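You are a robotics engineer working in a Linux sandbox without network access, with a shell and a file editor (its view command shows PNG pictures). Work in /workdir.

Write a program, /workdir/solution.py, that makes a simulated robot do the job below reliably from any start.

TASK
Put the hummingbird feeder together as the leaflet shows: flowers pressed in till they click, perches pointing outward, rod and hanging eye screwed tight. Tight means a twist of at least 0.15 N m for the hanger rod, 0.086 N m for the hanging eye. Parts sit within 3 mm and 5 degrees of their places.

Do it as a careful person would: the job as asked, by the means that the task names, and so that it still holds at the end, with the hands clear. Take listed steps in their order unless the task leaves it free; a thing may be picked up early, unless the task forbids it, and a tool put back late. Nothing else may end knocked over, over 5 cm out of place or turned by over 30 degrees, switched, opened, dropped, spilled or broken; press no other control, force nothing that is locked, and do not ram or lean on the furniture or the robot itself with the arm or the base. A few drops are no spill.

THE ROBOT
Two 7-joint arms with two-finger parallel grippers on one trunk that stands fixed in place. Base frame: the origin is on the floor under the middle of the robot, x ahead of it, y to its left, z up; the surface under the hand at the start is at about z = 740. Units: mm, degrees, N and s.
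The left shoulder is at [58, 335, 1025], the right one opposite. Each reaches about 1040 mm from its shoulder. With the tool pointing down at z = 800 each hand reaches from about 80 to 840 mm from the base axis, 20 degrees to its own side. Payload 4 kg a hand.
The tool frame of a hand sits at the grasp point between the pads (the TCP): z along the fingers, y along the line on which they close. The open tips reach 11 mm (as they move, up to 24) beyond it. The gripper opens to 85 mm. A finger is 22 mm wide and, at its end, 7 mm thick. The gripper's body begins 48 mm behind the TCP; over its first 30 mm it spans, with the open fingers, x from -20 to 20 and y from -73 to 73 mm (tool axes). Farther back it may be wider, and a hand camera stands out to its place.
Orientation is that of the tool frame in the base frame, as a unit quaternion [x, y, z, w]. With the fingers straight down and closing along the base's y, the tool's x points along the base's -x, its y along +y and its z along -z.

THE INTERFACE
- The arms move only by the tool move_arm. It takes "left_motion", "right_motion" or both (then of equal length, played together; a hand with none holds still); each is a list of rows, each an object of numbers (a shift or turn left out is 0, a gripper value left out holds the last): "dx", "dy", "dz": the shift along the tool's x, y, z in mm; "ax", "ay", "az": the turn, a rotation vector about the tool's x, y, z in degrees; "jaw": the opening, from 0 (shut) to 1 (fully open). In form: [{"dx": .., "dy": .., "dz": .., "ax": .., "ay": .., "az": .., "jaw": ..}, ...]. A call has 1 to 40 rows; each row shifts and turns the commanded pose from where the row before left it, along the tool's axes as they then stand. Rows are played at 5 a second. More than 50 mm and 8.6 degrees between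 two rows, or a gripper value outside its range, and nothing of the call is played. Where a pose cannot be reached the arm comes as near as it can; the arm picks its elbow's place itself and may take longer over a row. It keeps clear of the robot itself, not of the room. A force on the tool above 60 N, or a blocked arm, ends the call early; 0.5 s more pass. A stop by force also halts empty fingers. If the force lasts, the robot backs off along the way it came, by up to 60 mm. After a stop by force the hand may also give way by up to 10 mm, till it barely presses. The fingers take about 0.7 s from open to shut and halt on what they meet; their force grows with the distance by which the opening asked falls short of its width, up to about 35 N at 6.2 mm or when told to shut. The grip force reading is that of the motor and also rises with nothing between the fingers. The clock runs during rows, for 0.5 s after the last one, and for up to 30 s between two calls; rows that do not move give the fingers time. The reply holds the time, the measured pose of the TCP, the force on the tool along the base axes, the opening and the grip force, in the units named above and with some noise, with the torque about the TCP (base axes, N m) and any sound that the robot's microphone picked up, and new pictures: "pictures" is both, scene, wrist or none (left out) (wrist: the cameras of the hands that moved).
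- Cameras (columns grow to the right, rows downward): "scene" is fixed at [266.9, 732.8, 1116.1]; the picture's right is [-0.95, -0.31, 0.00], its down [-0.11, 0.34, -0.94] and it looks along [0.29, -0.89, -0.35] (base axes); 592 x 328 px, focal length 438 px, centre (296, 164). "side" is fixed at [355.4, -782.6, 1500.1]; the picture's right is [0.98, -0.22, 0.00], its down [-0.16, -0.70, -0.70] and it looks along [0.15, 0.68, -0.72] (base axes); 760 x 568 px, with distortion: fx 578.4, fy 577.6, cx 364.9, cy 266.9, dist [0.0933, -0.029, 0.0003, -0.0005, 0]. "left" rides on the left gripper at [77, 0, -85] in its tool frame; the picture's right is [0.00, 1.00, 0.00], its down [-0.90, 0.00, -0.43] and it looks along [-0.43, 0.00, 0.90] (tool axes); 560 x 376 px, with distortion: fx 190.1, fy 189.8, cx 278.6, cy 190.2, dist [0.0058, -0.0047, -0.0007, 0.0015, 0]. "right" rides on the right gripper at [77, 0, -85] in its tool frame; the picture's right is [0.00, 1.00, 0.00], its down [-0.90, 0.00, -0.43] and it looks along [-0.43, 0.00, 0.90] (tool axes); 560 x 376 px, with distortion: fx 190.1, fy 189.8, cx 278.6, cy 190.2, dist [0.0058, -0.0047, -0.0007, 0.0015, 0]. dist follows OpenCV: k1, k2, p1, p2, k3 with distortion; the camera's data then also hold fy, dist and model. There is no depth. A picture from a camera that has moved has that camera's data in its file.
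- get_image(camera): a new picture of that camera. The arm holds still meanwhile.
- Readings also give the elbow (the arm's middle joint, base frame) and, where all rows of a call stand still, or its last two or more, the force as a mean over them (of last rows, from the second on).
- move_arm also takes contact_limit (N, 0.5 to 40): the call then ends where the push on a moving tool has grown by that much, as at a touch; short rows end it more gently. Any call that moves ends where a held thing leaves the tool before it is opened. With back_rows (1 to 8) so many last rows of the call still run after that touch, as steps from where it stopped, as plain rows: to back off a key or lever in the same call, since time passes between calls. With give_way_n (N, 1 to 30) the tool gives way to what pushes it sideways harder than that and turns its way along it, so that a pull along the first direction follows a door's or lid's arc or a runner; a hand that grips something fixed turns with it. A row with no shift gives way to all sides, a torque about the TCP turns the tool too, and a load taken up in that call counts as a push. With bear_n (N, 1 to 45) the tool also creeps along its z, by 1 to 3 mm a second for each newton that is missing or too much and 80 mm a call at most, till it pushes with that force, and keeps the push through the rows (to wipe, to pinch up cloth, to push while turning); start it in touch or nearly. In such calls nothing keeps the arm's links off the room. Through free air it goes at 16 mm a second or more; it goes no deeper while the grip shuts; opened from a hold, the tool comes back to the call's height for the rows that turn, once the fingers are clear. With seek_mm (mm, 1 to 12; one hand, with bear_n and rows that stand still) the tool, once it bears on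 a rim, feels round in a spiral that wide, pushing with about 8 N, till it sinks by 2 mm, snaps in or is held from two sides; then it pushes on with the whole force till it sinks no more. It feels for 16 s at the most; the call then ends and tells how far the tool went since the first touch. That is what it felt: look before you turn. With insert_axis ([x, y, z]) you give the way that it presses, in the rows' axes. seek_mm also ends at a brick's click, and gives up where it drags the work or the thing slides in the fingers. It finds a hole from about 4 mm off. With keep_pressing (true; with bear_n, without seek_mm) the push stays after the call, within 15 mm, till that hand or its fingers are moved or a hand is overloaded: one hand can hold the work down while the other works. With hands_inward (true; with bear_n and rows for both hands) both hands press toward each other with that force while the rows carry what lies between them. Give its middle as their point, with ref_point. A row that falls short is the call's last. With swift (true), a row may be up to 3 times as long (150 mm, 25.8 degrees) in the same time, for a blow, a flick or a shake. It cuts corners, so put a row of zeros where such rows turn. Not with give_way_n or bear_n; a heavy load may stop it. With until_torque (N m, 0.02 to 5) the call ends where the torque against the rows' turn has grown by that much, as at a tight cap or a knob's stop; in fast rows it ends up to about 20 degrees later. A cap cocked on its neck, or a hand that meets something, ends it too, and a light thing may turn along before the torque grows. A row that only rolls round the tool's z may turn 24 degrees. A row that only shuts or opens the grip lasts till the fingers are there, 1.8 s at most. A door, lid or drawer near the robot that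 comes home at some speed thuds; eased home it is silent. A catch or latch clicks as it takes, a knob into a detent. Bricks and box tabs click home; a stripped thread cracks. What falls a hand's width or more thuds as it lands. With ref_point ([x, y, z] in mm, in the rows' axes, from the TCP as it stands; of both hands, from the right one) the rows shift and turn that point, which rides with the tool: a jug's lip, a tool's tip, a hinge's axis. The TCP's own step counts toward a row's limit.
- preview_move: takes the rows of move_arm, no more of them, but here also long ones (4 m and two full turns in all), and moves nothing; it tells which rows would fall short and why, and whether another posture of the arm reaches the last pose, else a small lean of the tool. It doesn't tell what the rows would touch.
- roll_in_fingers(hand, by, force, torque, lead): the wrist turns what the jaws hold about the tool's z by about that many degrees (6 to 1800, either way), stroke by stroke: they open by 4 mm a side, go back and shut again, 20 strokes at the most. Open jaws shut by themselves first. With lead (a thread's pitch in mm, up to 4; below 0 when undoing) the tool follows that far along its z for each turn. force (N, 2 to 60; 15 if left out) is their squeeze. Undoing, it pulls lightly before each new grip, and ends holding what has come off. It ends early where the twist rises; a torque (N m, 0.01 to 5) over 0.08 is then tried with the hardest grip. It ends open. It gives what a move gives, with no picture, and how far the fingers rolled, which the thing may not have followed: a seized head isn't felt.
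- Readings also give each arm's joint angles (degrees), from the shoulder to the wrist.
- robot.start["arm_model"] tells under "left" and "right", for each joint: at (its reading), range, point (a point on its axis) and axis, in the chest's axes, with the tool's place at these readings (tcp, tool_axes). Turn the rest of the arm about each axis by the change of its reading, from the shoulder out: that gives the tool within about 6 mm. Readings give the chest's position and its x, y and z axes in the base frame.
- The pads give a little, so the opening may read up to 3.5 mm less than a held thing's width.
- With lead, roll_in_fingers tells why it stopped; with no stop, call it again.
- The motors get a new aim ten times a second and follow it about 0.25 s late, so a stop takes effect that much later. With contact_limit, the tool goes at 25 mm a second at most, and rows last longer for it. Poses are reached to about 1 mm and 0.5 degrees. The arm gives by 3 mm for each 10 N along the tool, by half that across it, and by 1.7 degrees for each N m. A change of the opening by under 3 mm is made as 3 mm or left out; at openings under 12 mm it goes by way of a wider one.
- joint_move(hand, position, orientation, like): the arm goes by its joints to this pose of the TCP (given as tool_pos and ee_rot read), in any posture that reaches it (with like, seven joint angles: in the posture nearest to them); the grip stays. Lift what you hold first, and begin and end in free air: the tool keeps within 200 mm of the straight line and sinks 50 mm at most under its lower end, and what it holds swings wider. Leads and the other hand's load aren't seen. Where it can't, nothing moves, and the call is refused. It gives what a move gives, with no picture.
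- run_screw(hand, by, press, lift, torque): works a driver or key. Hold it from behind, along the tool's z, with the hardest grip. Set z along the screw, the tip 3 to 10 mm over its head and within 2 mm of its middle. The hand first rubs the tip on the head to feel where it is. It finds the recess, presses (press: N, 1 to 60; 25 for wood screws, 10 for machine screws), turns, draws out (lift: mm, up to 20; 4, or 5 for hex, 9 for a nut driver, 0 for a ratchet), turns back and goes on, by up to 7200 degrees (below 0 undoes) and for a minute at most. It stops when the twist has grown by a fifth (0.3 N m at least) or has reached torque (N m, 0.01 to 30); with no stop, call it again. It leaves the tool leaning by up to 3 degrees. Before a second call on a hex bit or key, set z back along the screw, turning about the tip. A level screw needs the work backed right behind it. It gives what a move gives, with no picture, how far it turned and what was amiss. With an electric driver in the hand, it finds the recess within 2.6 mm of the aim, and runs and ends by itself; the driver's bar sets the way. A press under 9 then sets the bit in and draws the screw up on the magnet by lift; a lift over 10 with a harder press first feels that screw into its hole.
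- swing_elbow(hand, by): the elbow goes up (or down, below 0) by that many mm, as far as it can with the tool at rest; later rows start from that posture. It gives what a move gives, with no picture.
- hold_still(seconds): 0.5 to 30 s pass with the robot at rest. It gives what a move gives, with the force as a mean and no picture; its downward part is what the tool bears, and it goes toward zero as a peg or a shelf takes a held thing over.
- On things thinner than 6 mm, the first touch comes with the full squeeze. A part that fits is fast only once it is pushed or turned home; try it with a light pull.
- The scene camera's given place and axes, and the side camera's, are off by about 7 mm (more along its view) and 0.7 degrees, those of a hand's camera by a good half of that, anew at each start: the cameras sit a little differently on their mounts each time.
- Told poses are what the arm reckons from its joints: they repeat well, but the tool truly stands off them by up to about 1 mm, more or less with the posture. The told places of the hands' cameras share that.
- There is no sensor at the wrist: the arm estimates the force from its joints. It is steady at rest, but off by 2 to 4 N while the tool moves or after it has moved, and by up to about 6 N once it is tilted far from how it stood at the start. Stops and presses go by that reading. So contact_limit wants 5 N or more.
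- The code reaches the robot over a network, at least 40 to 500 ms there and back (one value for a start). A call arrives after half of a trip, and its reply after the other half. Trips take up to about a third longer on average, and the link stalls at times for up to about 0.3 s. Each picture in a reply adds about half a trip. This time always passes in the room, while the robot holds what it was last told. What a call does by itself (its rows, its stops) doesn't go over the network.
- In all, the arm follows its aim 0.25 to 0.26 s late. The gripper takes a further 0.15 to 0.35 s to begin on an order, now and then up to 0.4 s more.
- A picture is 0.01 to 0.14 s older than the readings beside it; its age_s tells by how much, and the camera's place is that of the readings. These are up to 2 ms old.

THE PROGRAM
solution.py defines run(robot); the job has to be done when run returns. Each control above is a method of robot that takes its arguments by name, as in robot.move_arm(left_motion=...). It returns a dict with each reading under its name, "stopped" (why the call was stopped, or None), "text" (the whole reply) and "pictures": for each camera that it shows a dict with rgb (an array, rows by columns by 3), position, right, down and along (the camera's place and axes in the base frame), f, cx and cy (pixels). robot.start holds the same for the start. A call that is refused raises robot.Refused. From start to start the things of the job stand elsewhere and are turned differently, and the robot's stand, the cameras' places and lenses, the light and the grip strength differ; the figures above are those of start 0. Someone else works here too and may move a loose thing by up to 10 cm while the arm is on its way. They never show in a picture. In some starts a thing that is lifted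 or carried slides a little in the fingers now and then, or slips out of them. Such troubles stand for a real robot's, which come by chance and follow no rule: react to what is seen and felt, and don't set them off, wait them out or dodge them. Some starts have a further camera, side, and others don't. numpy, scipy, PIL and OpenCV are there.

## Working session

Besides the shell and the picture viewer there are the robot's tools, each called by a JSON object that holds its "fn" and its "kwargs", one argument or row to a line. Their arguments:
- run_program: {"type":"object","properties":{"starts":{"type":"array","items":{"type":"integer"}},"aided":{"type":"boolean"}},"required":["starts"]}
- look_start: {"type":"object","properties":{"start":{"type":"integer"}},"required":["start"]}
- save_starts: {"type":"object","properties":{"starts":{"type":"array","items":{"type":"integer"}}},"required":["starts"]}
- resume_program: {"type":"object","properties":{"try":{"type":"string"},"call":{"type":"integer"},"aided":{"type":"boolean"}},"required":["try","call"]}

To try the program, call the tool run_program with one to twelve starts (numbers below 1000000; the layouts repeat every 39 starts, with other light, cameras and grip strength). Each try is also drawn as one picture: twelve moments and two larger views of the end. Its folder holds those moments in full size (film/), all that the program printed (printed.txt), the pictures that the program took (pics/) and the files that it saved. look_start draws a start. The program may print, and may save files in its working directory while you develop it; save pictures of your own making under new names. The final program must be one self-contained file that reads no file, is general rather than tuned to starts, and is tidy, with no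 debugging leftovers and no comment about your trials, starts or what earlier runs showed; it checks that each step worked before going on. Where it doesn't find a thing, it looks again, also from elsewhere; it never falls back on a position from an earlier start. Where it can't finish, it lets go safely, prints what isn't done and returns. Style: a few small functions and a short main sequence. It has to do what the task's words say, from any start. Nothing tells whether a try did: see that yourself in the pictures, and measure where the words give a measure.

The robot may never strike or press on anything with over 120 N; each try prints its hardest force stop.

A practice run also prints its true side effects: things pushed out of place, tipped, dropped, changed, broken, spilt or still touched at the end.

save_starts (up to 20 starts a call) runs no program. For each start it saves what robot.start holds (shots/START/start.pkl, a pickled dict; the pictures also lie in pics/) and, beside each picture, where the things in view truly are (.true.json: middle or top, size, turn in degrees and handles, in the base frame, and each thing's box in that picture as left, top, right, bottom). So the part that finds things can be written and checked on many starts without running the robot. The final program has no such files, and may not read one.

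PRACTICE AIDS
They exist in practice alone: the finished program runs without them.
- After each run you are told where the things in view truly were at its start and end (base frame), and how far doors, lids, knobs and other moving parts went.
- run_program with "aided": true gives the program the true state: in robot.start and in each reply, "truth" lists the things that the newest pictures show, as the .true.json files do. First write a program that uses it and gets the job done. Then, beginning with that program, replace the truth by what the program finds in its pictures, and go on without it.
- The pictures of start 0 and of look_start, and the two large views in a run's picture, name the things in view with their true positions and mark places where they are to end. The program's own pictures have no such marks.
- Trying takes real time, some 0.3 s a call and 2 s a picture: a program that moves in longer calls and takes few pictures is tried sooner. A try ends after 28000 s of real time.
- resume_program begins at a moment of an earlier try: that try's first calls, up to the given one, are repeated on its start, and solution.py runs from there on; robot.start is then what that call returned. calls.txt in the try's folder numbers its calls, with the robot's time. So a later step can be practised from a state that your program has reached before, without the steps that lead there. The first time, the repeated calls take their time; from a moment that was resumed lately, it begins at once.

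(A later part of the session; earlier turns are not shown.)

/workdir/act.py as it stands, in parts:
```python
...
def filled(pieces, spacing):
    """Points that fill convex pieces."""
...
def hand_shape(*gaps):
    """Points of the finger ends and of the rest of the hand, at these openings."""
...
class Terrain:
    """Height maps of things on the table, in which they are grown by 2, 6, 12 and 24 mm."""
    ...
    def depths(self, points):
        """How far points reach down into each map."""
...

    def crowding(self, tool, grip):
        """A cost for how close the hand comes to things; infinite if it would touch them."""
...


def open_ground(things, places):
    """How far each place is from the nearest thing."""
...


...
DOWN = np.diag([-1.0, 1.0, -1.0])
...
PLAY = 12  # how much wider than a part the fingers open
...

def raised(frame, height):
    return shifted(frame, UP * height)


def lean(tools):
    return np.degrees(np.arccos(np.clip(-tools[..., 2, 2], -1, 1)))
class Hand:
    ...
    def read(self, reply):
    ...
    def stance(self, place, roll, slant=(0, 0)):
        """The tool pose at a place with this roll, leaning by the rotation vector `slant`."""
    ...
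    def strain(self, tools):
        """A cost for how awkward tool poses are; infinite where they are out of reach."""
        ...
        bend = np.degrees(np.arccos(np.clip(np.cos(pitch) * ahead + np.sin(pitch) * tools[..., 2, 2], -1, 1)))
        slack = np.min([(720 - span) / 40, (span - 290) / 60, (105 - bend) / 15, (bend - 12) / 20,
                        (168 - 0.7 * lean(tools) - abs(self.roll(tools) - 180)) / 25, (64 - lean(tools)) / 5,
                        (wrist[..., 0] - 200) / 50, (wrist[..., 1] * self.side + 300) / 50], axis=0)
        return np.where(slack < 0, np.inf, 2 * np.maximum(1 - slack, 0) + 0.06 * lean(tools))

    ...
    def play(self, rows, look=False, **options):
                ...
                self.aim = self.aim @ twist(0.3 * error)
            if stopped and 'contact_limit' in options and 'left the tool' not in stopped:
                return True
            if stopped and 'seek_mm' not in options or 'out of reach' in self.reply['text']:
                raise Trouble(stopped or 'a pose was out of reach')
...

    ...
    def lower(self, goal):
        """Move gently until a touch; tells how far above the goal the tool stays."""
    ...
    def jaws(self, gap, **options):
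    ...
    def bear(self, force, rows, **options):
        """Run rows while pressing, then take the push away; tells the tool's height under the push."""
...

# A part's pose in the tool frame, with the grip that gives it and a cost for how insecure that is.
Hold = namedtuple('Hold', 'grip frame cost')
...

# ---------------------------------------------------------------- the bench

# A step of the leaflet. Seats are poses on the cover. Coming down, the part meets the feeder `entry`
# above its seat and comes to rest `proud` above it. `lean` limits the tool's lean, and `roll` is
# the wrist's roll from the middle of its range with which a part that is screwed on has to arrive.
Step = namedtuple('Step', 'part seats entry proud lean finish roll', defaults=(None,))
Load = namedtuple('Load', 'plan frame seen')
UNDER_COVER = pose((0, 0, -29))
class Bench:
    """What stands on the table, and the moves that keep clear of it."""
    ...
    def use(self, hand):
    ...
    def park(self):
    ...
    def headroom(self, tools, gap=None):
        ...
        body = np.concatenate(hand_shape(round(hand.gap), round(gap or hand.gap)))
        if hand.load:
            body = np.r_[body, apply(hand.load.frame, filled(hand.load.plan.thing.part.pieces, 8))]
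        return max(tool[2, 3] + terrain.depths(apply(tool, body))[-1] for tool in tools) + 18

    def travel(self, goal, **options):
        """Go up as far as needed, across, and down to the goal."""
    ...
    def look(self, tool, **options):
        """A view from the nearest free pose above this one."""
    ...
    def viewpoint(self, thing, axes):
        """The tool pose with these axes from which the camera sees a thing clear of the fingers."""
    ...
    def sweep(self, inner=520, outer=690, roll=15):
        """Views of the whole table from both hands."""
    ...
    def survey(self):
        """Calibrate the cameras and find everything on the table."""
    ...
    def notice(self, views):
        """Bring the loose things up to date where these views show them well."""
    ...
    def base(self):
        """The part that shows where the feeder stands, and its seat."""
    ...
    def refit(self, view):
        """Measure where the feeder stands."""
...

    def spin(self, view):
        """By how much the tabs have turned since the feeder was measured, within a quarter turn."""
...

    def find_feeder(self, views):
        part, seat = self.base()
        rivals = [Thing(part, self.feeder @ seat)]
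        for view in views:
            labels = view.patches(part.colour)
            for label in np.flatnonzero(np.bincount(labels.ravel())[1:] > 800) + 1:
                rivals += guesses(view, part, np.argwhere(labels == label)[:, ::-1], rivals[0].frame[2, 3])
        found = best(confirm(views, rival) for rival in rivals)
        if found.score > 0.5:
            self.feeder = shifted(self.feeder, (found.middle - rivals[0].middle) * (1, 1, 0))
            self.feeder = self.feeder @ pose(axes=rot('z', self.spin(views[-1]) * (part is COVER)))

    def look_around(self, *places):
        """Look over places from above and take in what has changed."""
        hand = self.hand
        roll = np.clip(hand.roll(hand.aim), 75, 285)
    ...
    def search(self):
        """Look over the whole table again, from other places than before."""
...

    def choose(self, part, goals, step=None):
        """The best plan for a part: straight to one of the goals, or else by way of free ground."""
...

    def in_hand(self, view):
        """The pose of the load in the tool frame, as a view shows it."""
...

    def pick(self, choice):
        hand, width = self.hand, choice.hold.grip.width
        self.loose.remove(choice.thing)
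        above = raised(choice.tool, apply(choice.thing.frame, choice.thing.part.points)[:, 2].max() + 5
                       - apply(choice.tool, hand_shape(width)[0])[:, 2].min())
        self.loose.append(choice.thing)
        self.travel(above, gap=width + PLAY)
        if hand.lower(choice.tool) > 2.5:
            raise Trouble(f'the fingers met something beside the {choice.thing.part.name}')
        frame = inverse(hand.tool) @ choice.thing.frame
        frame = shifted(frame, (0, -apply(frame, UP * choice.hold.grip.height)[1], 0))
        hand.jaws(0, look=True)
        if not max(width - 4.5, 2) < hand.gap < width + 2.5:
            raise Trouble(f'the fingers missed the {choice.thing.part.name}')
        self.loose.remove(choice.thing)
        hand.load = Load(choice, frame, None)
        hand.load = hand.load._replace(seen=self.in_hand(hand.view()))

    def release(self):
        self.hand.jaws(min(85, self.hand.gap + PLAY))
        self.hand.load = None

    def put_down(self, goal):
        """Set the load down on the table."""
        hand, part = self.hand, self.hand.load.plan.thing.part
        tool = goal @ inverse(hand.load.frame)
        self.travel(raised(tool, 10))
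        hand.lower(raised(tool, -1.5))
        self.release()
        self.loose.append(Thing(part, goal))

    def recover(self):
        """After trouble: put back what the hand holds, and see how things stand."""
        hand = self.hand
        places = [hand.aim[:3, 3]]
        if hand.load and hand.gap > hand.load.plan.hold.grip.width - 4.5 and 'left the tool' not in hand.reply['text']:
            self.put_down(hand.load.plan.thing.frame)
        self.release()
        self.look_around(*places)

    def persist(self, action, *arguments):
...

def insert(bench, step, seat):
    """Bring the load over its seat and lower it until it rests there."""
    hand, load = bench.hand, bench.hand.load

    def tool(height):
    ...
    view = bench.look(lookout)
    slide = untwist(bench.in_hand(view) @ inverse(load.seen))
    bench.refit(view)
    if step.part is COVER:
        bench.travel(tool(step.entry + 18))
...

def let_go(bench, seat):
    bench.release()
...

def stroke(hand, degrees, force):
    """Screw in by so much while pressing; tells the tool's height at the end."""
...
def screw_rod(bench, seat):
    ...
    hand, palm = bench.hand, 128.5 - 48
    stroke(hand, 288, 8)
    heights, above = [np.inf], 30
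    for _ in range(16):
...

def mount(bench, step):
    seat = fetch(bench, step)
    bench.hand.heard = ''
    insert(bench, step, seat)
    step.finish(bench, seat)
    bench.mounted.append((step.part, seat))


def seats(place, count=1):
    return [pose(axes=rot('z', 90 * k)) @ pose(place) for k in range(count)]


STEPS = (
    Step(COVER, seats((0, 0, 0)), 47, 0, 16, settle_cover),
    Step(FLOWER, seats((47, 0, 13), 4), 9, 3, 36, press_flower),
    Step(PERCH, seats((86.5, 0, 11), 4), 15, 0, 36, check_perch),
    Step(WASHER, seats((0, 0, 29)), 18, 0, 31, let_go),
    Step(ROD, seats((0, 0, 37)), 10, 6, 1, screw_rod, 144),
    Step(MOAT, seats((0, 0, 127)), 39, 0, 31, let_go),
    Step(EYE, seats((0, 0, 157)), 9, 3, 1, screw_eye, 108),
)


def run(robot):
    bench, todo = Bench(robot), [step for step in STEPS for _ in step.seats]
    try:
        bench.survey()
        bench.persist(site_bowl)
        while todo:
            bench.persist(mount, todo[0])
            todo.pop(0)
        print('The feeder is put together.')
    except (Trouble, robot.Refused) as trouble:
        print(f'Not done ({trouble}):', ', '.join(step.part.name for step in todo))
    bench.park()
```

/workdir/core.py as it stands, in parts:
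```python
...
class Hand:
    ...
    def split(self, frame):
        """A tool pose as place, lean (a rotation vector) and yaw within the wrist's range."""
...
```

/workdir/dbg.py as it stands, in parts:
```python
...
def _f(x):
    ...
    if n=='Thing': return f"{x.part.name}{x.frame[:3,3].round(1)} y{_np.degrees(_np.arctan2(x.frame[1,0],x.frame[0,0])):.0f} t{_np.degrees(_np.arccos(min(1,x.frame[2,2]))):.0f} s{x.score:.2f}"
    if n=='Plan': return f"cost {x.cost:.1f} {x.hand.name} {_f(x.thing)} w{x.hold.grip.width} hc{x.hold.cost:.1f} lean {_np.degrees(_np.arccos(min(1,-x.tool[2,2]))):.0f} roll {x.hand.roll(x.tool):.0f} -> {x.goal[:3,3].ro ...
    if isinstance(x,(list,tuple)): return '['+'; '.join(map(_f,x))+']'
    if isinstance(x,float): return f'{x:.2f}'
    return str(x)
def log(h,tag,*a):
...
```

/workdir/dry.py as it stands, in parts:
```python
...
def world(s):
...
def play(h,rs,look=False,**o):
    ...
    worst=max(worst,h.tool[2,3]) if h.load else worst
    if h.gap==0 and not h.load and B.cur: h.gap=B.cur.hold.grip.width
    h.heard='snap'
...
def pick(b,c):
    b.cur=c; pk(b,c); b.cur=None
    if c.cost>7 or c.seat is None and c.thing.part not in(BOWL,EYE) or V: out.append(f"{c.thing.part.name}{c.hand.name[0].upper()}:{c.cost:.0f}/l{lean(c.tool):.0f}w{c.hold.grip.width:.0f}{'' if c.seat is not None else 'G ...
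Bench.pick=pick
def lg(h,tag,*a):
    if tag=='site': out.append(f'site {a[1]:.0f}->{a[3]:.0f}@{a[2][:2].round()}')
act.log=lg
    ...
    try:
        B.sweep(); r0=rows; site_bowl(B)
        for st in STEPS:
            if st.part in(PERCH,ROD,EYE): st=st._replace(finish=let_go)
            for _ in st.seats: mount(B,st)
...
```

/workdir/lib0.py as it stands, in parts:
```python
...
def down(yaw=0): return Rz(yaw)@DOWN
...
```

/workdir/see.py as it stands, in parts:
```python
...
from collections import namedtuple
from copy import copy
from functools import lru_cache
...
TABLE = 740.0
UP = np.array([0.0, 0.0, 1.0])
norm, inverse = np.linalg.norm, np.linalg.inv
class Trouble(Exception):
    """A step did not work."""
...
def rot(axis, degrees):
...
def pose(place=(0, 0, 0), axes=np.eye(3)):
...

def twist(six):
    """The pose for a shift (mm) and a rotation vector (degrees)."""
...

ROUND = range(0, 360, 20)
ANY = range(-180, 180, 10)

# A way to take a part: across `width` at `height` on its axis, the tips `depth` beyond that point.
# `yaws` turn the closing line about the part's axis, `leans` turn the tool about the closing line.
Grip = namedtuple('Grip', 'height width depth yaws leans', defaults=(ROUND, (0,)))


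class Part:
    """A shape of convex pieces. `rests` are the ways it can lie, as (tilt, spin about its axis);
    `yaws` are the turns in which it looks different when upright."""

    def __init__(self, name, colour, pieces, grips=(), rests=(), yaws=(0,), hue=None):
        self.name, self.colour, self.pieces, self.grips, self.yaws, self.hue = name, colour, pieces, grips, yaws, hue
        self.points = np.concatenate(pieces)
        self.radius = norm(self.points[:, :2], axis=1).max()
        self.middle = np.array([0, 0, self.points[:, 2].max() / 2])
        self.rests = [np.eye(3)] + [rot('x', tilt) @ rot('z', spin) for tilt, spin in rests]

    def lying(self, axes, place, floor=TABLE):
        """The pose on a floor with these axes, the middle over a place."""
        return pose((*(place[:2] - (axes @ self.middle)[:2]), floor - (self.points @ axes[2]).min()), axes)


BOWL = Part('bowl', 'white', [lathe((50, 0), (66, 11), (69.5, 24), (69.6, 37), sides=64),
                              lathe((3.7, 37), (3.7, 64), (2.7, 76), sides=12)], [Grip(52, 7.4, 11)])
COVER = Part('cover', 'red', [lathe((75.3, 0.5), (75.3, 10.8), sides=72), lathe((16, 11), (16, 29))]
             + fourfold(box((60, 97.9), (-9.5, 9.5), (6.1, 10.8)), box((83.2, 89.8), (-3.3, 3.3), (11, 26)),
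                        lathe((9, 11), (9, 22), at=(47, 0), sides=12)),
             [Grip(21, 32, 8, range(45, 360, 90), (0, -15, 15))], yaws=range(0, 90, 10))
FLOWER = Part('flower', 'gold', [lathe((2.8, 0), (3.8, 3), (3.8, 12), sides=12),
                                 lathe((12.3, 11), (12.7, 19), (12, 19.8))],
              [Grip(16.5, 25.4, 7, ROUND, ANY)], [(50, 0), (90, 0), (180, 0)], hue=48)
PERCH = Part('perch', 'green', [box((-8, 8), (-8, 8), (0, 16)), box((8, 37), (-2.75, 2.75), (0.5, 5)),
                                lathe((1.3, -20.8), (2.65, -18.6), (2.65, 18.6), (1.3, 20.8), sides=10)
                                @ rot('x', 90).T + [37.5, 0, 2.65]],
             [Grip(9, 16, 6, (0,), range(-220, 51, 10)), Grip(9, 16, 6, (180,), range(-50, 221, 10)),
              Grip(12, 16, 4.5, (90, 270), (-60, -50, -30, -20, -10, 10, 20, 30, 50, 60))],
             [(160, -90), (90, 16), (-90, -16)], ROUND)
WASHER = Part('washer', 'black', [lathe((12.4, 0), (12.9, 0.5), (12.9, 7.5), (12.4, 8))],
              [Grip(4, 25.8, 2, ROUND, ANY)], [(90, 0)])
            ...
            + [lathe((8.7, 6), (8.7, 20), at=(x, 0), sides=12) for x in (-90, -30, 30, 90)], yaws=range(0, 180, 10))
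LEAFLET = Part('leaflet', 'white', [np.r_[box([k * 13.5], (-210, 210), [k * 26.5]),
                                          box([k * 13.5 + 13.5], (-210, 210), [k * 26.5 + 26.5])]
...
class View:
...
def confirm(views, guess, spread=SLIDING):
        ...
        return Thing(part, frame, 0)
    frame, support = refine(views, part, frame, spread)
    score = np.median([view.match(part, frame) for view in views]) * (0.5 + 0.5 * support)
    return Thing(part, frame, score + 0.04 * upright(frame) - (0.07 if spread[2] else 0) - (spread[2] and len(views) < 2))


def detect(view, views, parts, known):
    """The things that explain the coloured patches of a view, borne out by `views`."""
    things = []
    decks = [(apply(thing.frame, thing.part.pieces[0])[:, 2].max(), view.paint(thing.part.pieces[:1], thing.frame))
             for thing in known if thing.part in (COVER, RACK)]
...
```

```bash
cd /workdir && cp see.py v/see_v1.py && cp act.py v/act_v1.py && python - <<'E'
import re
s=open('see.py').read()
a=s.index("ROUND = range(0, 360, 20)"); b=s.index("LEAFLET = Part(")
s=s[:a]+'''ROUND = range(0, 360, 20)
ASLANT = range(-175, 180, 10)

# A way to take a part: across `width` at `height` on its axis, the tips one of `depths` beyond that point.
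# `yaws` turn the closing line about the part's axis, `leans` turn the tool about the closing line.
Grip = namedtuple('Grip', 'height width depths yaws leans', defaults=((90, 270), range(-180, 180, 10)))


class Part:
    """A shape of convex pieces that looks the same `fold` times in a turn about its axis.
    `rests` are the ways it can lie, as (tilt, spin); the first is half way between up and down."""

    def __init__(self, name, colour, pieces, grips=(), rests=(), fold=36, hue=None):
        self.name, self.colour, self.pieces, self.grips, self.hue = name, colour, pieces, grips, hue
        self.points = np.concatenate(pieces)
        self.radius = norm(self.points[:, :2], axis=1).max()
        self.middle = np.array([0, 0, self.points[:, 2].max() / 2])
        self.rests = [np.eye(3)] + [rot('x', tilt) @ rot('z', spin) for tilt, spin in rests]
        self.yaws = range(0, 360 // fold, 10)
        self.spins = np.array([pose(axes=rot('z', 360 * k / fold)) for k in range(fold)])

    def lying(self, axes, place, floor=TABLE):
        """The pose on a floor with these axes, the middle over a place."""
        return pose((*(place[:2] - (axes @ self.middle)[:2]), floor - (self.points @ axes[2]).min()), axes)


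BOWL = Part('bowl', 'white', [lathe((50, 0), (66, 11), (69.5, 24), (69.6, 37), sides=64),
                              lathe((3.7, 37), (3.7, 64), (2.7, 76), sides=12)],
            [Grip(52, 7.4, [11], leans=(0, -10, 10, -20, 20))])
COVER = Part('cover', 'red', [lathe((75.3, 0.5), (75.3, 10.8), sides=72), lathe((16, 11), (16, 29))]
             + fourfold(box((60, 97.9), (-9.5, 9.5), (6.1, 10.8)), box((83.2, 89.8), (-3.3, 3.3), (11, 26)),
                        lathe((9, 11), (9, 22), at=(47, 0), sides=12)),
             [Grip(21, 32, (8, 5), [45], (0, -10, 10, -20, 20))], fold=4)
FLOWER = Part('flower', 'gold', [lathe((2.8, 0), (3.8, 3), (3.8, 12), sides=12),
                                 lathe((12.3, 11), (12.7, 19), (12, 19.8))],
              [Grip(16.5, 25.4, (7, 4))], [(80, 0), (50, 0), (180, 0)], hue=48)
PERCH = Part('perch', 'green', [box((-8, 8), (-8, 8), (0, 16)), box((8, 37), (-2.75, 2.75), (0.5, 5)),
                                lathe((1.3, -20.8), (2.65, -18.6), (2.65, 18.6), (1.3, 20.8), sides=10)
                                @ rot('x', 90).T + [37.5, 0, 2.65]],
             [Grip(9, 16, (6, 3), (0, 180)), Grip(12, 16, [4.5], leans=ASLANT)],
             [(100, 90), (160, -90), (90, 16), (-90, -16)], fold=1)
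WASHER = Part('washer', 'black', [lathe((12.4, 0), (12.9, 0.5), (12.9, 7.5), (12.4, 8))],
              [Grip(4, 25.8, (2, 0))], [(90, 0)])
ROD = Part('rod', 'gold', [lathe((11.4, 0), (12.4, 1), (12.4, 14.2), (11.4, 15.2)),
                           lathe((3.7, 15), (3.7, 87), sides=12), lathe((8.7, 87), (8.7, 90)),
                           lathe((2.7, 90), (2.7, 128.5), sides=12)],
           [Grip(109, 5.4, (16, 8), leans=range(-40, 41, 10)), Grip(45, 7.4, (7, 4))], [(93, 0)], hue=41)
MOAT = Part('moat', 'red', [lathe((24.2, 0), (26.9, 2.8), (26.9, 25.5), (26.2, 26.2), sides=48),
                            lathe((7, 26), (7, 30), sides=12)], [Grip(18, 53.8, [8])], [(90, 0), (169, 0)])
EYE = Part('eye', 'gold', [lathe((10.7, 0), (11.7, 1), (11.7, 12.6), (11.2, 13.2)),
                           lathe((8, 13), (5, 16), sides=12)] + torus(11.9, 2.1, 27.4),
           [Grip(27.4, 4.2, [10.4], (0, 180)), Grip(27.4, 28, [8], leans=ASLANT), Grip(7, 23.4, [7], leans=ASLANT)],
           [(90, 0), (90, 45), (90, -45), (90, 90), (108, 0)], fold=2, hue=41)
RACK = Part('rack', 'wood', [box((-115, 115), (-20, 20), (0, 6))]
            + [lathe((8.7, 6), (8.7, 20), at=(x, 0), sides=12) for x in (-90, -30, 30, 90)], fold=2)
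'''+s[b:]
old=s[s.index("    frame, support = refine(views, part, frame, spread)\n    score"):s.index("def detect(")]
s=s.replace(old,'''    frame, support = refine(views, part, frame, spread)
    score = np.median([view.match(part, frame) for view in views]) * (0.5 + 0.5 * support) + 0.04 * upright(frame)
    if spread is PROPPED:
        sunk = max(TABLE - apply(frame, part.points)[:, 2].min(), 0)
        frame, score = raised(frame, sunk), score - 0.07 - 0.03 * sunk - (len(views) < 2)
    return Thing(part, frame, score)


''')
s=s.replace('''def twist(six):''','''def raised(frame, height):
    return shifted(frame, UP * height)


def twist(six):''')
open('see.py','w').write(s)

s=open('act.py').read()
s=s.replace('''def raised(frame, height):
    return shifted(frame, UP * height)


''','')
a=s.index("# A part's pose in the tool frame, with the grip"); b=s.index("# ---------------------------------------------------------------- the bench")
s=s[:a]+'''# A part's pose in the tool frame, with the opening that gives it and a cost for how insecure that is.
Hold = namedtuple('Hold', 'width height frame cost')
# A pose for a part, with the cost of going on from there. `lean` limits the tool's lean, and `roll` is
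# the wrist's roll from the middle of its range with which a part that is screwed on has to arrive.
Goal = namedtuple('Goal', 'frame cost seat lean roll', defaults=(0, None, 64, np.nan))
Plan = namedtuple('Plan', 'cost hand thing hold start goal')


@lru_cache(None)
def holds(part):
    """The ways to hold a part in which the hand touches it only where it is meant to."""
    body, found = filled(part.pieces, 2 + part.radius // 20), []
    for grip in part.grips:
        tip = tip_reach(grip.width)
        for yaw, tilt, depth, side in product(grip.yaws, grip.leans, grip.depths, (0, -4, 4, -7, 7)):
            axes = rot('z', yaw) @ rot('y', tilt) @ DOWN
            frame = inverse(pose(UP * grip.height - axes @ (side, 0, tip - depth), axes))
            x, y, z = apply(frame, body).T
            fingers = (abs(x) < 13) & (abs(y) > grip.width / 2 + 0.7) & (z < tip + 1)
            if (tilt or not side) and not np.any(fingers | (abs(x) < 22) & (z < -46)):
                found.append(Hold(grip.width, grip.height, frame, 0.08 * side ** 2 + 0.2 * (grip.depths[0] - depth)))
    return found


def plan(hand, thing, terrain, goals):
    """The cheapest way for a hand to take a thing to one of the goals."""
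    options, starts, now = holds(thing.part), thing.frame @ thing.part.spins, hand.roll(hand.aim)
    grasps = inverse([hold.frame for hold in options])[:, None]
    picks = starts @ grasps
    taking = (hand.strain(picks) + 0.004 * abs(hand.roll(picks) - now) + norm(thing.middle - hand.aim[:3, 3]) / 200
              + [[hold.cost] for hold in options])
    usable = np.flatnonzero(taking.min(1) < np.inf)
    frames, costs, _, leans, rolls = zip(*goals)
    puts = np.array(frames) @ grasps[usable]
    roll = hand.roll(puts)
    putting = (np.where(lean(puts) > leans, np.inf, hand.strain(puts)) + costs
               + np.where(np.isnan(rolls), 0.003 * abs(roll - now), 0.2 * abs((roll - 180) * hand.side - rolls)))
    least, chosen = taking[usable].min(1) + putting.min(1), Plan(np.inf, *[None] * 5)
    for k in np.argsort(least):
        if least[k] >= chosen.cost:
            break
        hold = options[usable[k]]
        take, i = terrain.cheapest(picks[usable[k]], taking[usable[k]], hold.width, chosen.cost - putting[k].min())
        put, j = terrain.cheapest(puts[k], putting[k], hold.width, chosen.cost - take if i is not None else 0)
        if j is not None:
            chosen = Plan(take + put, hand, thing, hold, starts[i], goals[j])
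    return chosen


'''+s[b:]
a=s.index("    def crowding(self"); b=s.index("def open_ground")
s=s[:a]+'''    def crowding(self, tool, width):
        """A cost for how close the hand comes to things; infinite if it would touch them."""
        ends, rest = (self.depths(apply(tool, points)) for points in hand_shape(width, width + PLAY))
        hits = (ends > -0.8) | (rest[[1, 2, 3, 3]] > -5)
        return np.inf if hits[0] else hits[1:] @ (4, 2, 1)

    def cheapest(self, tools, costs, width, limit):
        """The least cost under a limit among tool poses once crowding is added, and its index."""
        lowest = (tools[:, 2, :3] @ hand_shape(width, width + PLAY)[0].T).min(1) + tools[:, 2, 3]
        costs, index = np.where(lowest < TABLE + 0.8, np.inf, costs), None
        for k in np.argsort(costs):
            if costs[k] >= limit:
                break
            cost = costs[k] + self.crowding(tools[k], width)
            if cost < limit:
                limit, index = cost, k
        return limit, index


'''+s[b:]
s=s.replace('''        slack = np.min([(720''','''        skew = np.degrees(abs(tools[..., 2, 1]))
        slack = np.min([(720''').replace('''(wrist[..., 0] - 200) / 50, (wrist[..., 1] * self.side + 300) / 50], axis=0)''','''(wrist[..., 0] - 200) / 50, (wrist[..., 1] * self.side + 300) / 50, 20 - skew], axis=0)''').replace('''+ 0.06 * lean(tools))''','''+ 0.06 * lean(tools) + 0.15 * skew)''')
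s=s.replace('''            if stopped and 'contact_limit' in options and 'left the tool' not in stopped:
                return True
''','''            if stopped and 'left the tool' in stopped:
                self.load = None
                raise Trouble('a part slipped out of the fingers')
            if stopped and 'contact_limit' in options:
                return True
''')
s=s.replace('''# above its seat and comes to rest `proud` above it. `lean` limits the tool's lean, and `roll` is
# the wrist's roll from the middle of its range with which a part that is screwed on has to arrive.
Step = namedtuple('Step', 'part seats entry proud lean finish roll', defaults=(None,))
''','''# above its seat and comes to rest `proud` above it.
Step = namedtuple('Step', 'part seats entry proud finish lean roll', defaults=(36, np.nan))
''')
a=s.index("    def find_feeder("); b=s.index("    def look_around(")
s=s[:a]+'''    def find_feeder(self, views):
        """Find the feeder in views from afar, in case it has been moved."""
        part, seat = self.base()
        rivals = [Thing(part, self.feeder @ seat)]
        for view in views:
            labels = view.patches(part.colour)
            for label in np.flatnonzero(np.bincount(labels.ravel())[1:] > 800) + 1:
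                rivals += guesses(view, part, np.argwhere(labels == label)[:, ::-1], rivals[0].frame[2, 3])
        found = best(confirm(views, rival) for rival in rivals)
        log(self.hand, 'find feeder', found, rivals[0])  #DBG
        if found.score > 0.5:
            frame = max(found.frame @ part.spins, key=lambda frame: frame[:3, 0] @ self.feeder[:3, 0])
            self.feeder = pose((*frame[:2, 3], self.feeder[2, 3]), frame[:3, :3])

'''+s[b:]
a=s.index("    def choose(self"); b=s.index("    def in_hand(self")
s=s[:a]+'''    def stopovers(self, part, rest, goals):
        """Goals on free ground in easy reach at which a part rests this way."""
        places, found = box(range(self.edge + 100, 700, 20), range(-460, 461, 20), [TABLE]), []
        room, terrain = np.minimum(open_ground(self.things(), places) - part.radius, 110), Terrain(self.things())
        for hand in self.hands:
            place = places[np.argmax(room - 0.25 * abs(norm((places - hand.shoulder)[:, :2], axis=1) - 490)
                                     - 0.1 * abs(places[:, 1] - 150 * hand.side))]
            for yaw in part.yaws[::2] if upright(rest) else range(0, 360, 30):
                stop = Thing(part, part.lying(rot('z', yaw) @ rest, place))
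                cost = 6 + min(plan(other, stop, terrain, goals).cost for other in self.hands)
                found += [Goal(stop.frame @ spin, cost) for spin in (part.spins if upright(rest) else [np.eye(4)])]
        return found

    def choose(self, part, goals, count):
        """The best plan for a part: straight to a goal, or else by way of standing or lying on free ground."""
        things = sorted((thing for thing in self.loose if thing.part is part), key=lambda thing: -thing.score)[:count]
        terrains = {thing: Terrain(self.things(thing)) for thing in things}
        for rest, enough in zip(part.rests[:2] + [None], (15, 45, np.inf)):
            choice = min((plan(hand, thing, terrains[thing], goals) for hand in self.hands for thing in things),
                         key=lambda choice: choice.cost, default=None)
            if not choice or choice.cost < enough or rest is None:
                return choice if choice and choice.hand else None
            goals = goals + self.stopovers(part, rest, goals)

    def approach(self, part, goals, count=1):
        """Look at a part from close by until a plan for it stands."""
        looked, searched = None, False
        for _ in range(6):
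            choice = self.choose(part, goals, count)
            log(self.hand, 'plan', choice)  #DBG
            if not choice and searched:
                break
            if not choice:
                self.search()
                searched = True
            elif (looked is not None and choice.hand is self.hand and choice.thing.score > 0.55
                  and norm(choice.thing.middle - looked) < 25):
                return choice
            else:
                self.use(choice.hand)
                tool = self.viewpoint(choice.thing, (choice.start @ inverse(choice.hold.frame))[:3, :3])
                aside = 70 * np.sign((self.hand.aim[:3, 3] - tool[:3, 3]) @ tool[:3, 1] or 1)
                first = self.look(tool @ pose((0, aside, -25)), gap=choice.hold.width + PLAY)
                self.notice([self.look(tool), first])
                looked = choice.thing.middle
        raise Trouble(f'found no way to take the {part.name}')

'''+s[b:]
a=s.index("    def pick(self"); b=s.index("def insert(")
s=s[:a]+'''    def pick(self, choice):
        hand, part, width = self.hand, choice.thing.part, choice.hold.width
        tool = choice.start @ inverse(choice.hold.frame)
        depth = apply(choice.start, part.points)[:, 2].max() - apply(tool, hand_shape(width)[0])[:, 2].min()
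        self.travel(raised(tool, depth + 5), gap=width + PLAY)
        if hand.lower(tool) > 2.5:
            raise Trouble(f'the fingers met something beside the {part.name}')
        frame = inverse(hand.tool) @ choice.start
        frame = shifted(frame, (0, -apply(frame, UP * choice.hold.height)[1], 0))
        hand.jaws(0, look=True)
        if not max(width - 4.5, 2) < hand.gap < width + 2.5:
            raise Trouble(f'the fingers missed the {part.name}')
        self.loose.remove(choice.thing)
        hand.load = Load(choice, frame, None)
        hand.load = hand.load._replace(seen=self.in_hand(hand.view()))

    def release(self):
        self.hand.jaws(min(85, self.hand.gap + PLAY))
        self.hand.load = None

    def put_down(self, frame):
        """Set the load down on the table."""
        hand, part = self.hand, self.hand.load.plan.thing.part
        tool = frame @ inverse(hand.load.frame)
        self.travel(raised(tool, 10))
        hand.lower(raised(tool, -1.5))
        self.release()
        self.loose.append(Thing(part, frame))

    def let_go(self):
        """Put back what the hand holds, and open it."""
        if self.hand.load:
            self.put_down(self.hand.load.plan.start)
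        else:
            self.release()

    def persist(self, action, *arguments):
        """Do an action; after trouble, see how things stand and try it again."""
        for attempt in range(7):
            try:
                if attempt:
                    place = self.hand.aim[:3, 3]
                    self.let_go()
                    self.look_around(place)
                return action(self, *arguments)
            except (Trouble, self.hand.robot.Refused) as trouble:
                print(f'Trouble: {trouble}.')
                log(self.hand, 'TROUBLE', trouble)  #DBG
        raise Trouble('it went wrong too often')


# ---------------------------------------------------------------- the steps

def fetch(bench, part, goals, count=1):
    """Get a part into the hand in a way in which it can be brought to one of the goals; tells which."""
    for _ in range(5):
        choice = bench.approach(part, goals, count)
        bench.pick(choice)
        if any(choice.goal is goal for goal in goals):
            return choice.goal
        bench.put_down(choice.goal.frame)
    raise Trouble(f'the {part.name} would not stand up')


def site_bowl(bench):
    """Have the bowl stand where both hands reach it and the feeder has room."""
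    if not any(thing.part is BOWL for thing in bench.loose):
        bench.search()
        raise Trouble('the bowl was not found')
    bowl = best(thing for thing in bench.loose if thing.part is BOWL)
    places = np.r_[[bowl.frame[:3, 3]], box(range(max(340, bench.edge + 100), 620, 10), range(-200, 201, 10), [TABLE])]
    room = np.min([open_ground([thing], places) + {COVER: 50, LEAFLET: -15}.get(thing.part, 0)
                   for thing in bench.things(bowl)], axis=0)
    spans = np.array([norm((places - hand.shoulder)[:, :2], axis=1) for hand in bench.hands])
    merit = np.minimum(room, 140) - np.maximum(spans.max(0) - 610, 0) - 0.02 * norm(places - places[0], axis=1)
    log(bench.hand, 'site', places[0], merit[0], places[merit.argmax()], merit.max())  #DBG
    if merit[0] < merit.max() - 15:
        bench.put_down(fetch(bench, BOWL, [Goal(pose(places[merit.argmax()]) @ spin) for spin in BOWL.spins]).frame)
        bowl = bench.loose[-1]
    bench.loose.remove(bowl)
    bench.feeder, bench.mounted = bowl.frame @ inverse(UNDER_COVER), [(BOWL, UNDER_COVER)]


'''+s[b:]
s=s.replace('''def insert(bench, step, seat):
    """Bring the load over its seat and lower it until it rests there."""
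    hand, load = bench.hand, bench.hand.load
''','''def insert(bench, step, goal):
    """Bring the load over its seat and lower it until it rests there."""
    hand, load, seat = bench.hand, bench.hand.load, inverse(bench.feeder) @ goal.frame
''')
s=s.replace('''    slide = untwist(bench.in_hand(view) @ inverse(load.seen))
''','''    slide = untwist(bench.in_hand(view) @ inverse(load.seen))
    log(hand, 'slide', slide)  #DBG
''')
a=s.index("def let_go(bench, seat):"); b=s.index("def stroke(")
s=s[:a]+'''def leave(bench, seat):
    bench.release()


def leave_cover(bench, seat):
    """The cover's turn sets that of the feeder."""
    hand = bench.hand
    if hand.load:
        bench.feeder = pose(bench.feeder[:3, 3], rot('z', heading((hand.tool @ hand.load.frame)[:3, 0])))
    bench.release()


def press_flower(bench, seat):
    """Push the flower home with the shut finger tips."""
    hand = bench.hand
    bench.release()
    top = hand.stance(apply(bench.feeder @ seat, UP * (19.8 + tip_reach(0))), hand.roll(hand.aim))
    bench.travel(raised(top, 6))
    hand.jaws(0)
    for force in (25, 38):
        height = hand.bear(force, [{}] * 7) - top[2, 3]
        log(hand, 'pressed', height, hand.heard)  #DBG
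        if -3 < height < (2 if 'snap' in hand.heard else 0.7):
            return
    raise Trouble('a flower did not click')


def check_perch(bench, seat):
    bench.release()
    view = bench.look(bench.viewpoint(Thing(PERCH, bench.feeder @ seat), bench.hand.aim[:3, :3]))
    bench.refit(view)
    perch = confirm([view], Thing(PERCH, bench.feeder @ seat))
    log(bench.hand, 'perch', untwist(inverse(bench.feeder @ seat) @ perch.frame), perch.score)  #DBG
    if perch.score < 0.35 or not bench.sits(perch, seat):
        raise Trouble('a perch does not sit on its peg')


'''+s[b:]
s=s.replace('''    def spin(self, view):''','''    def sits(self, thing, seat):
        """Whether a thing is on a seat, if not yet home."""
        off = inverse(self.feeder @ seat) @ thing.frame
        return norm(off[:2, 3]) < 3.5 and abs(off[2, 3]) < 7 and upright(off) and (
            thing.part is not PERCH or abs(heading(off[:3, 0])) < 7)

    def spin(self, view):''')
s=s.replace('''    stroke(hand, 288, 8)
    heights, above''','''    if hand.load:
        stroke(hand, 288, 8)
    heights, above''')
a=s.index("def mount(bench, step):")
s=s[:a]+'''def mount(bench, step):
    """Put one part on its seat, unless it is there already, and finish it off."""
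    part, taken = step.part, [seat for other, seat in bench.mounted if other is step.part]
    seats = [seat for seat in step.seats if not any(seat is other for other in taken)]
    there = [(thing, seat) for thing in bench.loose for seat in seats if thing.part is part and bench.sits(thing, seat)]
    if there:
        thing, seat = there[0]
        bench.loose.remove(thing)
    else:
        spins = part.spins if part is PERCH else BOWL.spins
        goal = fetch(bench, part, [Goal(bench.feeder @ seat @ spin, 0, seat, step.lean, step.roll)
                                   for seat in seats for spin in spins], len(seats))
        seat, bench.hand.heard = goal.seat, ''
        insert(bench, step, goal)
    bench.mounted.append((part, seat))
    try:
        step.finish(bench, seat)
    except Trouble:
        bench.mounted.pop()
        bench.loose.append(Thing(part, raised(bench.feeder @ seat, step.proud / 2)))
        bench.hand.load = None
        raise


def around(place, count=1):
    return [pose(axes=rot('z', 90 * k)) @ pose(place) for k in range(count)]


STEPS = (
    Step(COVER, around((0, 0, 0)), 47, 0, leave_cover, 21),
    Step(FLOWER, around((47, 0, 13), 4), 9, 3, press_flower),
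    Step(PERCH, around((86.5, 0, 11), 4), 15, 0, check_perch),
    Step(WASHER, around((0, 0, 29)), 18, 0, leave),
    Step(ROD, around((0, 0, 37)), 10, 6, screw_rod, 1, 144),
    Step(MOAT, around((0, 0, 127)), 39, 0, leave),
    Step(EYE, around((0, 0, 157)), 9, 3, screw_eye, 1, 108),
)


def run(robot):
    bench, todo = Bench(robot), [step for step in STEPS for _ in step.seats]
    try:
        bench.survey()
        bench.persist(site_bowl)
        while todo:
            bench.persist(mount, todo[0])
            todo.pop(0)
        print('The feeder is put together.')
    except (Trouble, robot.Refused) as trouble:
        print(f'Not done ({trouble}):', ', '.join(step.part.name for step in todo))
        with suppress(Trouble, robot.Refused):
            bench.let_go()
    with suppress(Trouble, robot.Refused):
        bench.park()
'''
open('act.py','w').write(s)
s=open('see.py').read().replace("from copy import copy","from contextlib import suppress\nfrom copy import copy");open('see.py','w').write(s)
s=open('dbg.py').read()
a=s.index("    if n=='Plan'"); b=s.index("    if isinstance(x,(list")
s=s[:a]+'''    if n=='Plan':
        t=x.start@_np.linalg.inv(x.hold.frame); g=x.goal.frame
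        return f"cost {x.cost:.1f} {x.hand.name} {_f(x.thing)} w{x.hold.width} hc{x.hold.cost:.1f} lean {_np.degrees(_np.arccos(min(1,-t[2,2]))):.0f} roll {x.hand.roll(t):.0f} -> {g[:3,3].round()} t{_np.degrees(_np.arccos(min(1,g[2,2]))):.0f} {'seat' if x.goal.seat is not None else 'ground'}"
'''+s[b:]
open('dbg.py','w').write(s)
s=open('dry.py').read()
s=s.replace("B.cur.hold.grip.width","B.cur.hold.width")
a=s.index("    if c.cost>7"); b=s.index("Bench.pick=pick")
s=s[:a]+'''    if c.cost-c.goal.cost>9 or c.goal.seat is None and c.thing.part not in(BOWL,) or V: out.append(f"{c.thing.part.name}{c.hand.name[0].upper()}:{c.cost-c.goal.cost:.0f}/l{lean(c.start@inverse(c.hold.frame)):.0f}w{c.hold.width:.0f}{'' if c.goal.seat is not None else 'G%.0f'%angle(c.goal.frame[:3,2],UP)}")
'''+s[b:]
s=s.replace("finish=let_go","finish=leave").replace("        B.sweep(); r0=rows; site_bowl(B)","        st=STEPS[0]._replace(part=BOWL); B.sweep(); r0=rows; site_bowl(B)")
s=s.replace("out.append(f'site {a[1]:.0f}->{a[3]:.0f}@{a[2][:2].round()}')","out.append(f'site{max(a[1],a[3]):.0f}')")
open('dry.py','w').write(s)
E
python -c "
from act import *
import time
for p in LOOSE:
    t=time.time(); h=holds(p); print(p.name,len(h),{w:sum(x.width==w for x in h) for w in {g.width for g in p.grips}},round(time.time()-t,1))
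" && time python dry.py 0 22
```

```text
cover 21 {32: 21} 0.0
bowl 26 {7.4: 26} 0.0
moat 352 {53.8: 352} 0.0
perch 642 {16: 642} 0.0
washer 704 {25.8: 704} 0.0
rod 558 {5.4: 126, 7.4: 432} 0.1
eye 630 {4.2: 54, 28: 360, 23.4: 216} 0.1
flower 704 {25.4: 704} 0.0
0 42+62s cpu5 z871 site132 bowlL:1/l0w7G0 coverL:4/l0w32 flowerL:2/l0w25 FAIL flower a flower did not click [array([ 434., -305.,  750.]), array([ 514., -490.,  750.]), array([ 717., -416.,  750.]), array([340.,  67., 793.])]
22 42+62s cpu3 z871 site140 bowlR:1/l0w7G0 coverL:4/l0w32 flowerL:2/l0w25 FAIL flower a flower did not click [array([ 733., -348.,  750.]), array([ 699., -428.,  750.]), array([ 865., -187.,  750.]), array([506., -36., 793.])]
real	0m8.493s
user	0m8.332s
sys	0m0.359s
```

```bash
cd /workdir && sed -i 's/if st.part in(PERCH,ROD,EYE)/if st.part in(PERCH,ROD,EYE,FLOWER)/' dry.py && (python dry.py $(seq 0 2 38) > v/d0.txt 2>&1 & python dry.py $(seq 1 2 37) > v/d1.txt 2>&1; wait; cat v/d0.txt v/d1.txt | sort -n | cut -c1-230)
```

```text
0 42+304s cpu13 z995 site132 perchR:14/l10w16 eyeL:7/l55w28G0
1 42+306s cpu14 z995 site140 perchR:10/l10w16 eyeR:2/l5w23G90 eyeR:7/l35w28G0
2 42+308s cpu13 z995 site134 eyeL:7/l55w28G0
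3 42+320s cpu14 z995 site137 eyeR:2/l5w23G90 eyeR:7/l35w28G0
4 42+316s cpu14 z995 site136 perchR:12/l0w16 eyeR:2/l15w28G90 eyeR:7/l35w28G0
5 42+319s cpu10 z995 site131 eyeR:9/l35w28G0
6 42+319s cpu26 z995 site139 eyeR:1/l5w28G90 eyeR:7/l35w28G0
7 42+304s cpu10 z995 site130 eyeL:7/l35w28G0
8 42+328s cpu20 z995 site139 perchR:9/l10w16 perchR:9/l10w16 perchR:8/l40w16G0 eyeR:8/l45w28G0
9 42+307s cpu22 z995 site140 eyeR:7/l35w28G0
10 42+326s cpu20 z995 site138 perchL:10/l10w16 rodL:4/l30w7G0 eyeL:1/l5w23G90 eyeL:7/l35w28G0
11 42+326s cpu14 z995 site127 perchR:10/l10w16 perchL:10/l5w16 perchR:7/l20w16G0 eyeL:11/l45w28G0
12 42+301s cpu14 z995 site101 eyeR:11/l55w28G0
13 42+310s cpu10 z995 site132 perchR:11/l10w16 eyeR:7/l45w28G0
14 42+311s cpu14 z995 site135 perchR:9/l0w16 rodL:2/l10w5G0 eyeL:7/l55w28G0
15 42+309s cpu14 z995 site134 eyeL:8/l55w28G0
16 42+288s cpu18 z995 site140 perchR:11/l15w16 eyeR:7/l55w28G0
17 42+323s cpu15 z995 site136 perchR:9/l10w16 rodL:2/l10w5G0 moatL:13/l30w54 eyeR:7/l35w28G0
18 42+295s cpu12 z995 site140 flowerR:12/l50w25 eyeL:3/l15w23G90 eyeL:7/l35w28G0
19 42+337s cpu18 z995 site123 rodL:4/l30w7G0 eyeR:9/l15w28G90 eyeR:7/l35w28G0
20 42+319s cpu14 z995 site109 eyeR:1/l5w28G90 eyeR:7/l35w28G0
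21 42+300s cpu11 z995 site140 perchR:9/l10w16 perchR:10/l5w16 eyeL:8/l45w28G0
22 42+94s cpu9 z871 site140 FAIL flower no plan [array([ 865., -187.,  750.])]
23 43+308s cpu13 z995 site140 perchR:10/l10w16 eyeR:7/l35w28G0
24 42+312s cpu16 z995 site139 eyeR:10/l13w23G90 eyeR:7/l35w28G0
25 42+312s cpu10 z995 site134 perchR:13/l5w16 eyeL:8/l55w28G0
26 42+314s cpu15 z995 site139 perchR:9/l0w16 perchR:13/l20w16 rodL:2/l10w5G0 eyeR:7/l35w28G0
27 42+309s cpu12 z995 site125 eyeL:11/l35w28G0
28 41+303s cpu15 z995 site127 eyeR:7/l55w28G0
29 42+324s cpu14 z995 site136 perchR:9/l0w16 eyeR:3/l15w23G90 eyeR:7/l35w28G0
30 42+313s cpu21 z995 site135 perchR:9/l0w16 eyeL:1/l5w23G90 eyeL:7/l35w28G0
31 42+319s cpu11 z995 site135 perchR:12/l60w16G0 eyeL:7/l35w28G0
32 42+307s cpu19 z995 site135 perchR:9/l0w16 perchR:12/l15w16 rodL:2/l10w5G0 eyeR:8/l55w28G0
33 42+314s cpu13 z995 site137 eyeL:15/l25w28G90 eyeL:7/l45w28G0
34 42+320s cpu15 z995 site133 flowerR:9/l20w25 perchR:9/l5w16 rodL:2/l10w5G0 eyeR:7/l55w28G0
35 43+314s cpu14 z995 site135 eyeR:8/l35w28G0
36 42+345s cpu16 z995 site136 perchR:10/l10w16 rodL:4/l30w7G0 eyeR:3/l15w23G90 eyeL:7/l35w28G0
37 42+306s cpu15 z995 site140 perchR:13/l30w16 rodL:4/l30w7G0 eyeR:8/l55w28G0
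38 42+265s cpu19 z983 site114 FAIL eye no plan [array([ 536., -470.,  752.])]
```

```bash
cd /workdir && cat > t15.py <<'E'
import sys; sys.argv=['x','0']; 
src=open('dry.py').read().split('class Robot')[0]; exec(src)
ims=[]
for s in (22,38):
    F,T=world(s); im=np.full((700,500,3),230,np.uint8)
    for t in F+T:
        for p in t.part.pieces:
            q=apply(t.frame,p); cv2.fillConvexPoly(im,cv2.convexHull(np.int32(np.c_[(q[:,0]-100)/2,(700-q[:,1])/2])),{'red':(0,0,200),'gold':(0,180,220),'green':(0,140,0),'white':(200,150,150),'black':(0,0,0),'wood':(60,100,160)}[t.part.colour])
    ims.append(im); print([dbg._f(t) for t in F+T if t.part in(LEAFLET,RACK,EYE,FLOWER)])
    sc=cv2.imread(f'shots/{s}/pics/000_right.png'); ims.append(cv2.copyMakeBorder(sc,0,700-376,0,0,0))
cv2.imwrite('v/m.png',np.hstack(ims))
E
python t15.py
```

```text
['leaflet[864.9  -4.  740. ] y0 t0 s1.00', 'rack[ 544.9 -284.   740. ] y90 t0 s1.00', 'flower[ 733. -348.  740.] y-179 t0 s1.00', 'flower[ 699. -428.  740.] y52 t0 s1.00', 'flower[ 373. -221.  740.] y-6 t0 s1.00', 'flower[ 865. -187.  740.] y-179 t0 s1.00', 'eye[ 618.3 -337.2  751.7] y167 t90 s1.00']
['leaflet[809.4 -90.6 740. ] y-5 t0 s1.00', 'rack[ 495.1 -384.3  740. ] y90 t0 s1.00', 'flower[ 360. -121.  740.] y-85 t0 s1.00', 'flower[ 478.3 -262.6  742.4] y-178 t50 s1.00', 'flower[ 400. -457.  740.] y-158 t0 s1.00', 'flower[ 533. -166.  740.] y31 t0 s1.00', 'eye[ 525.  -452.4  751.7] y32 t90 s1.00']
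```

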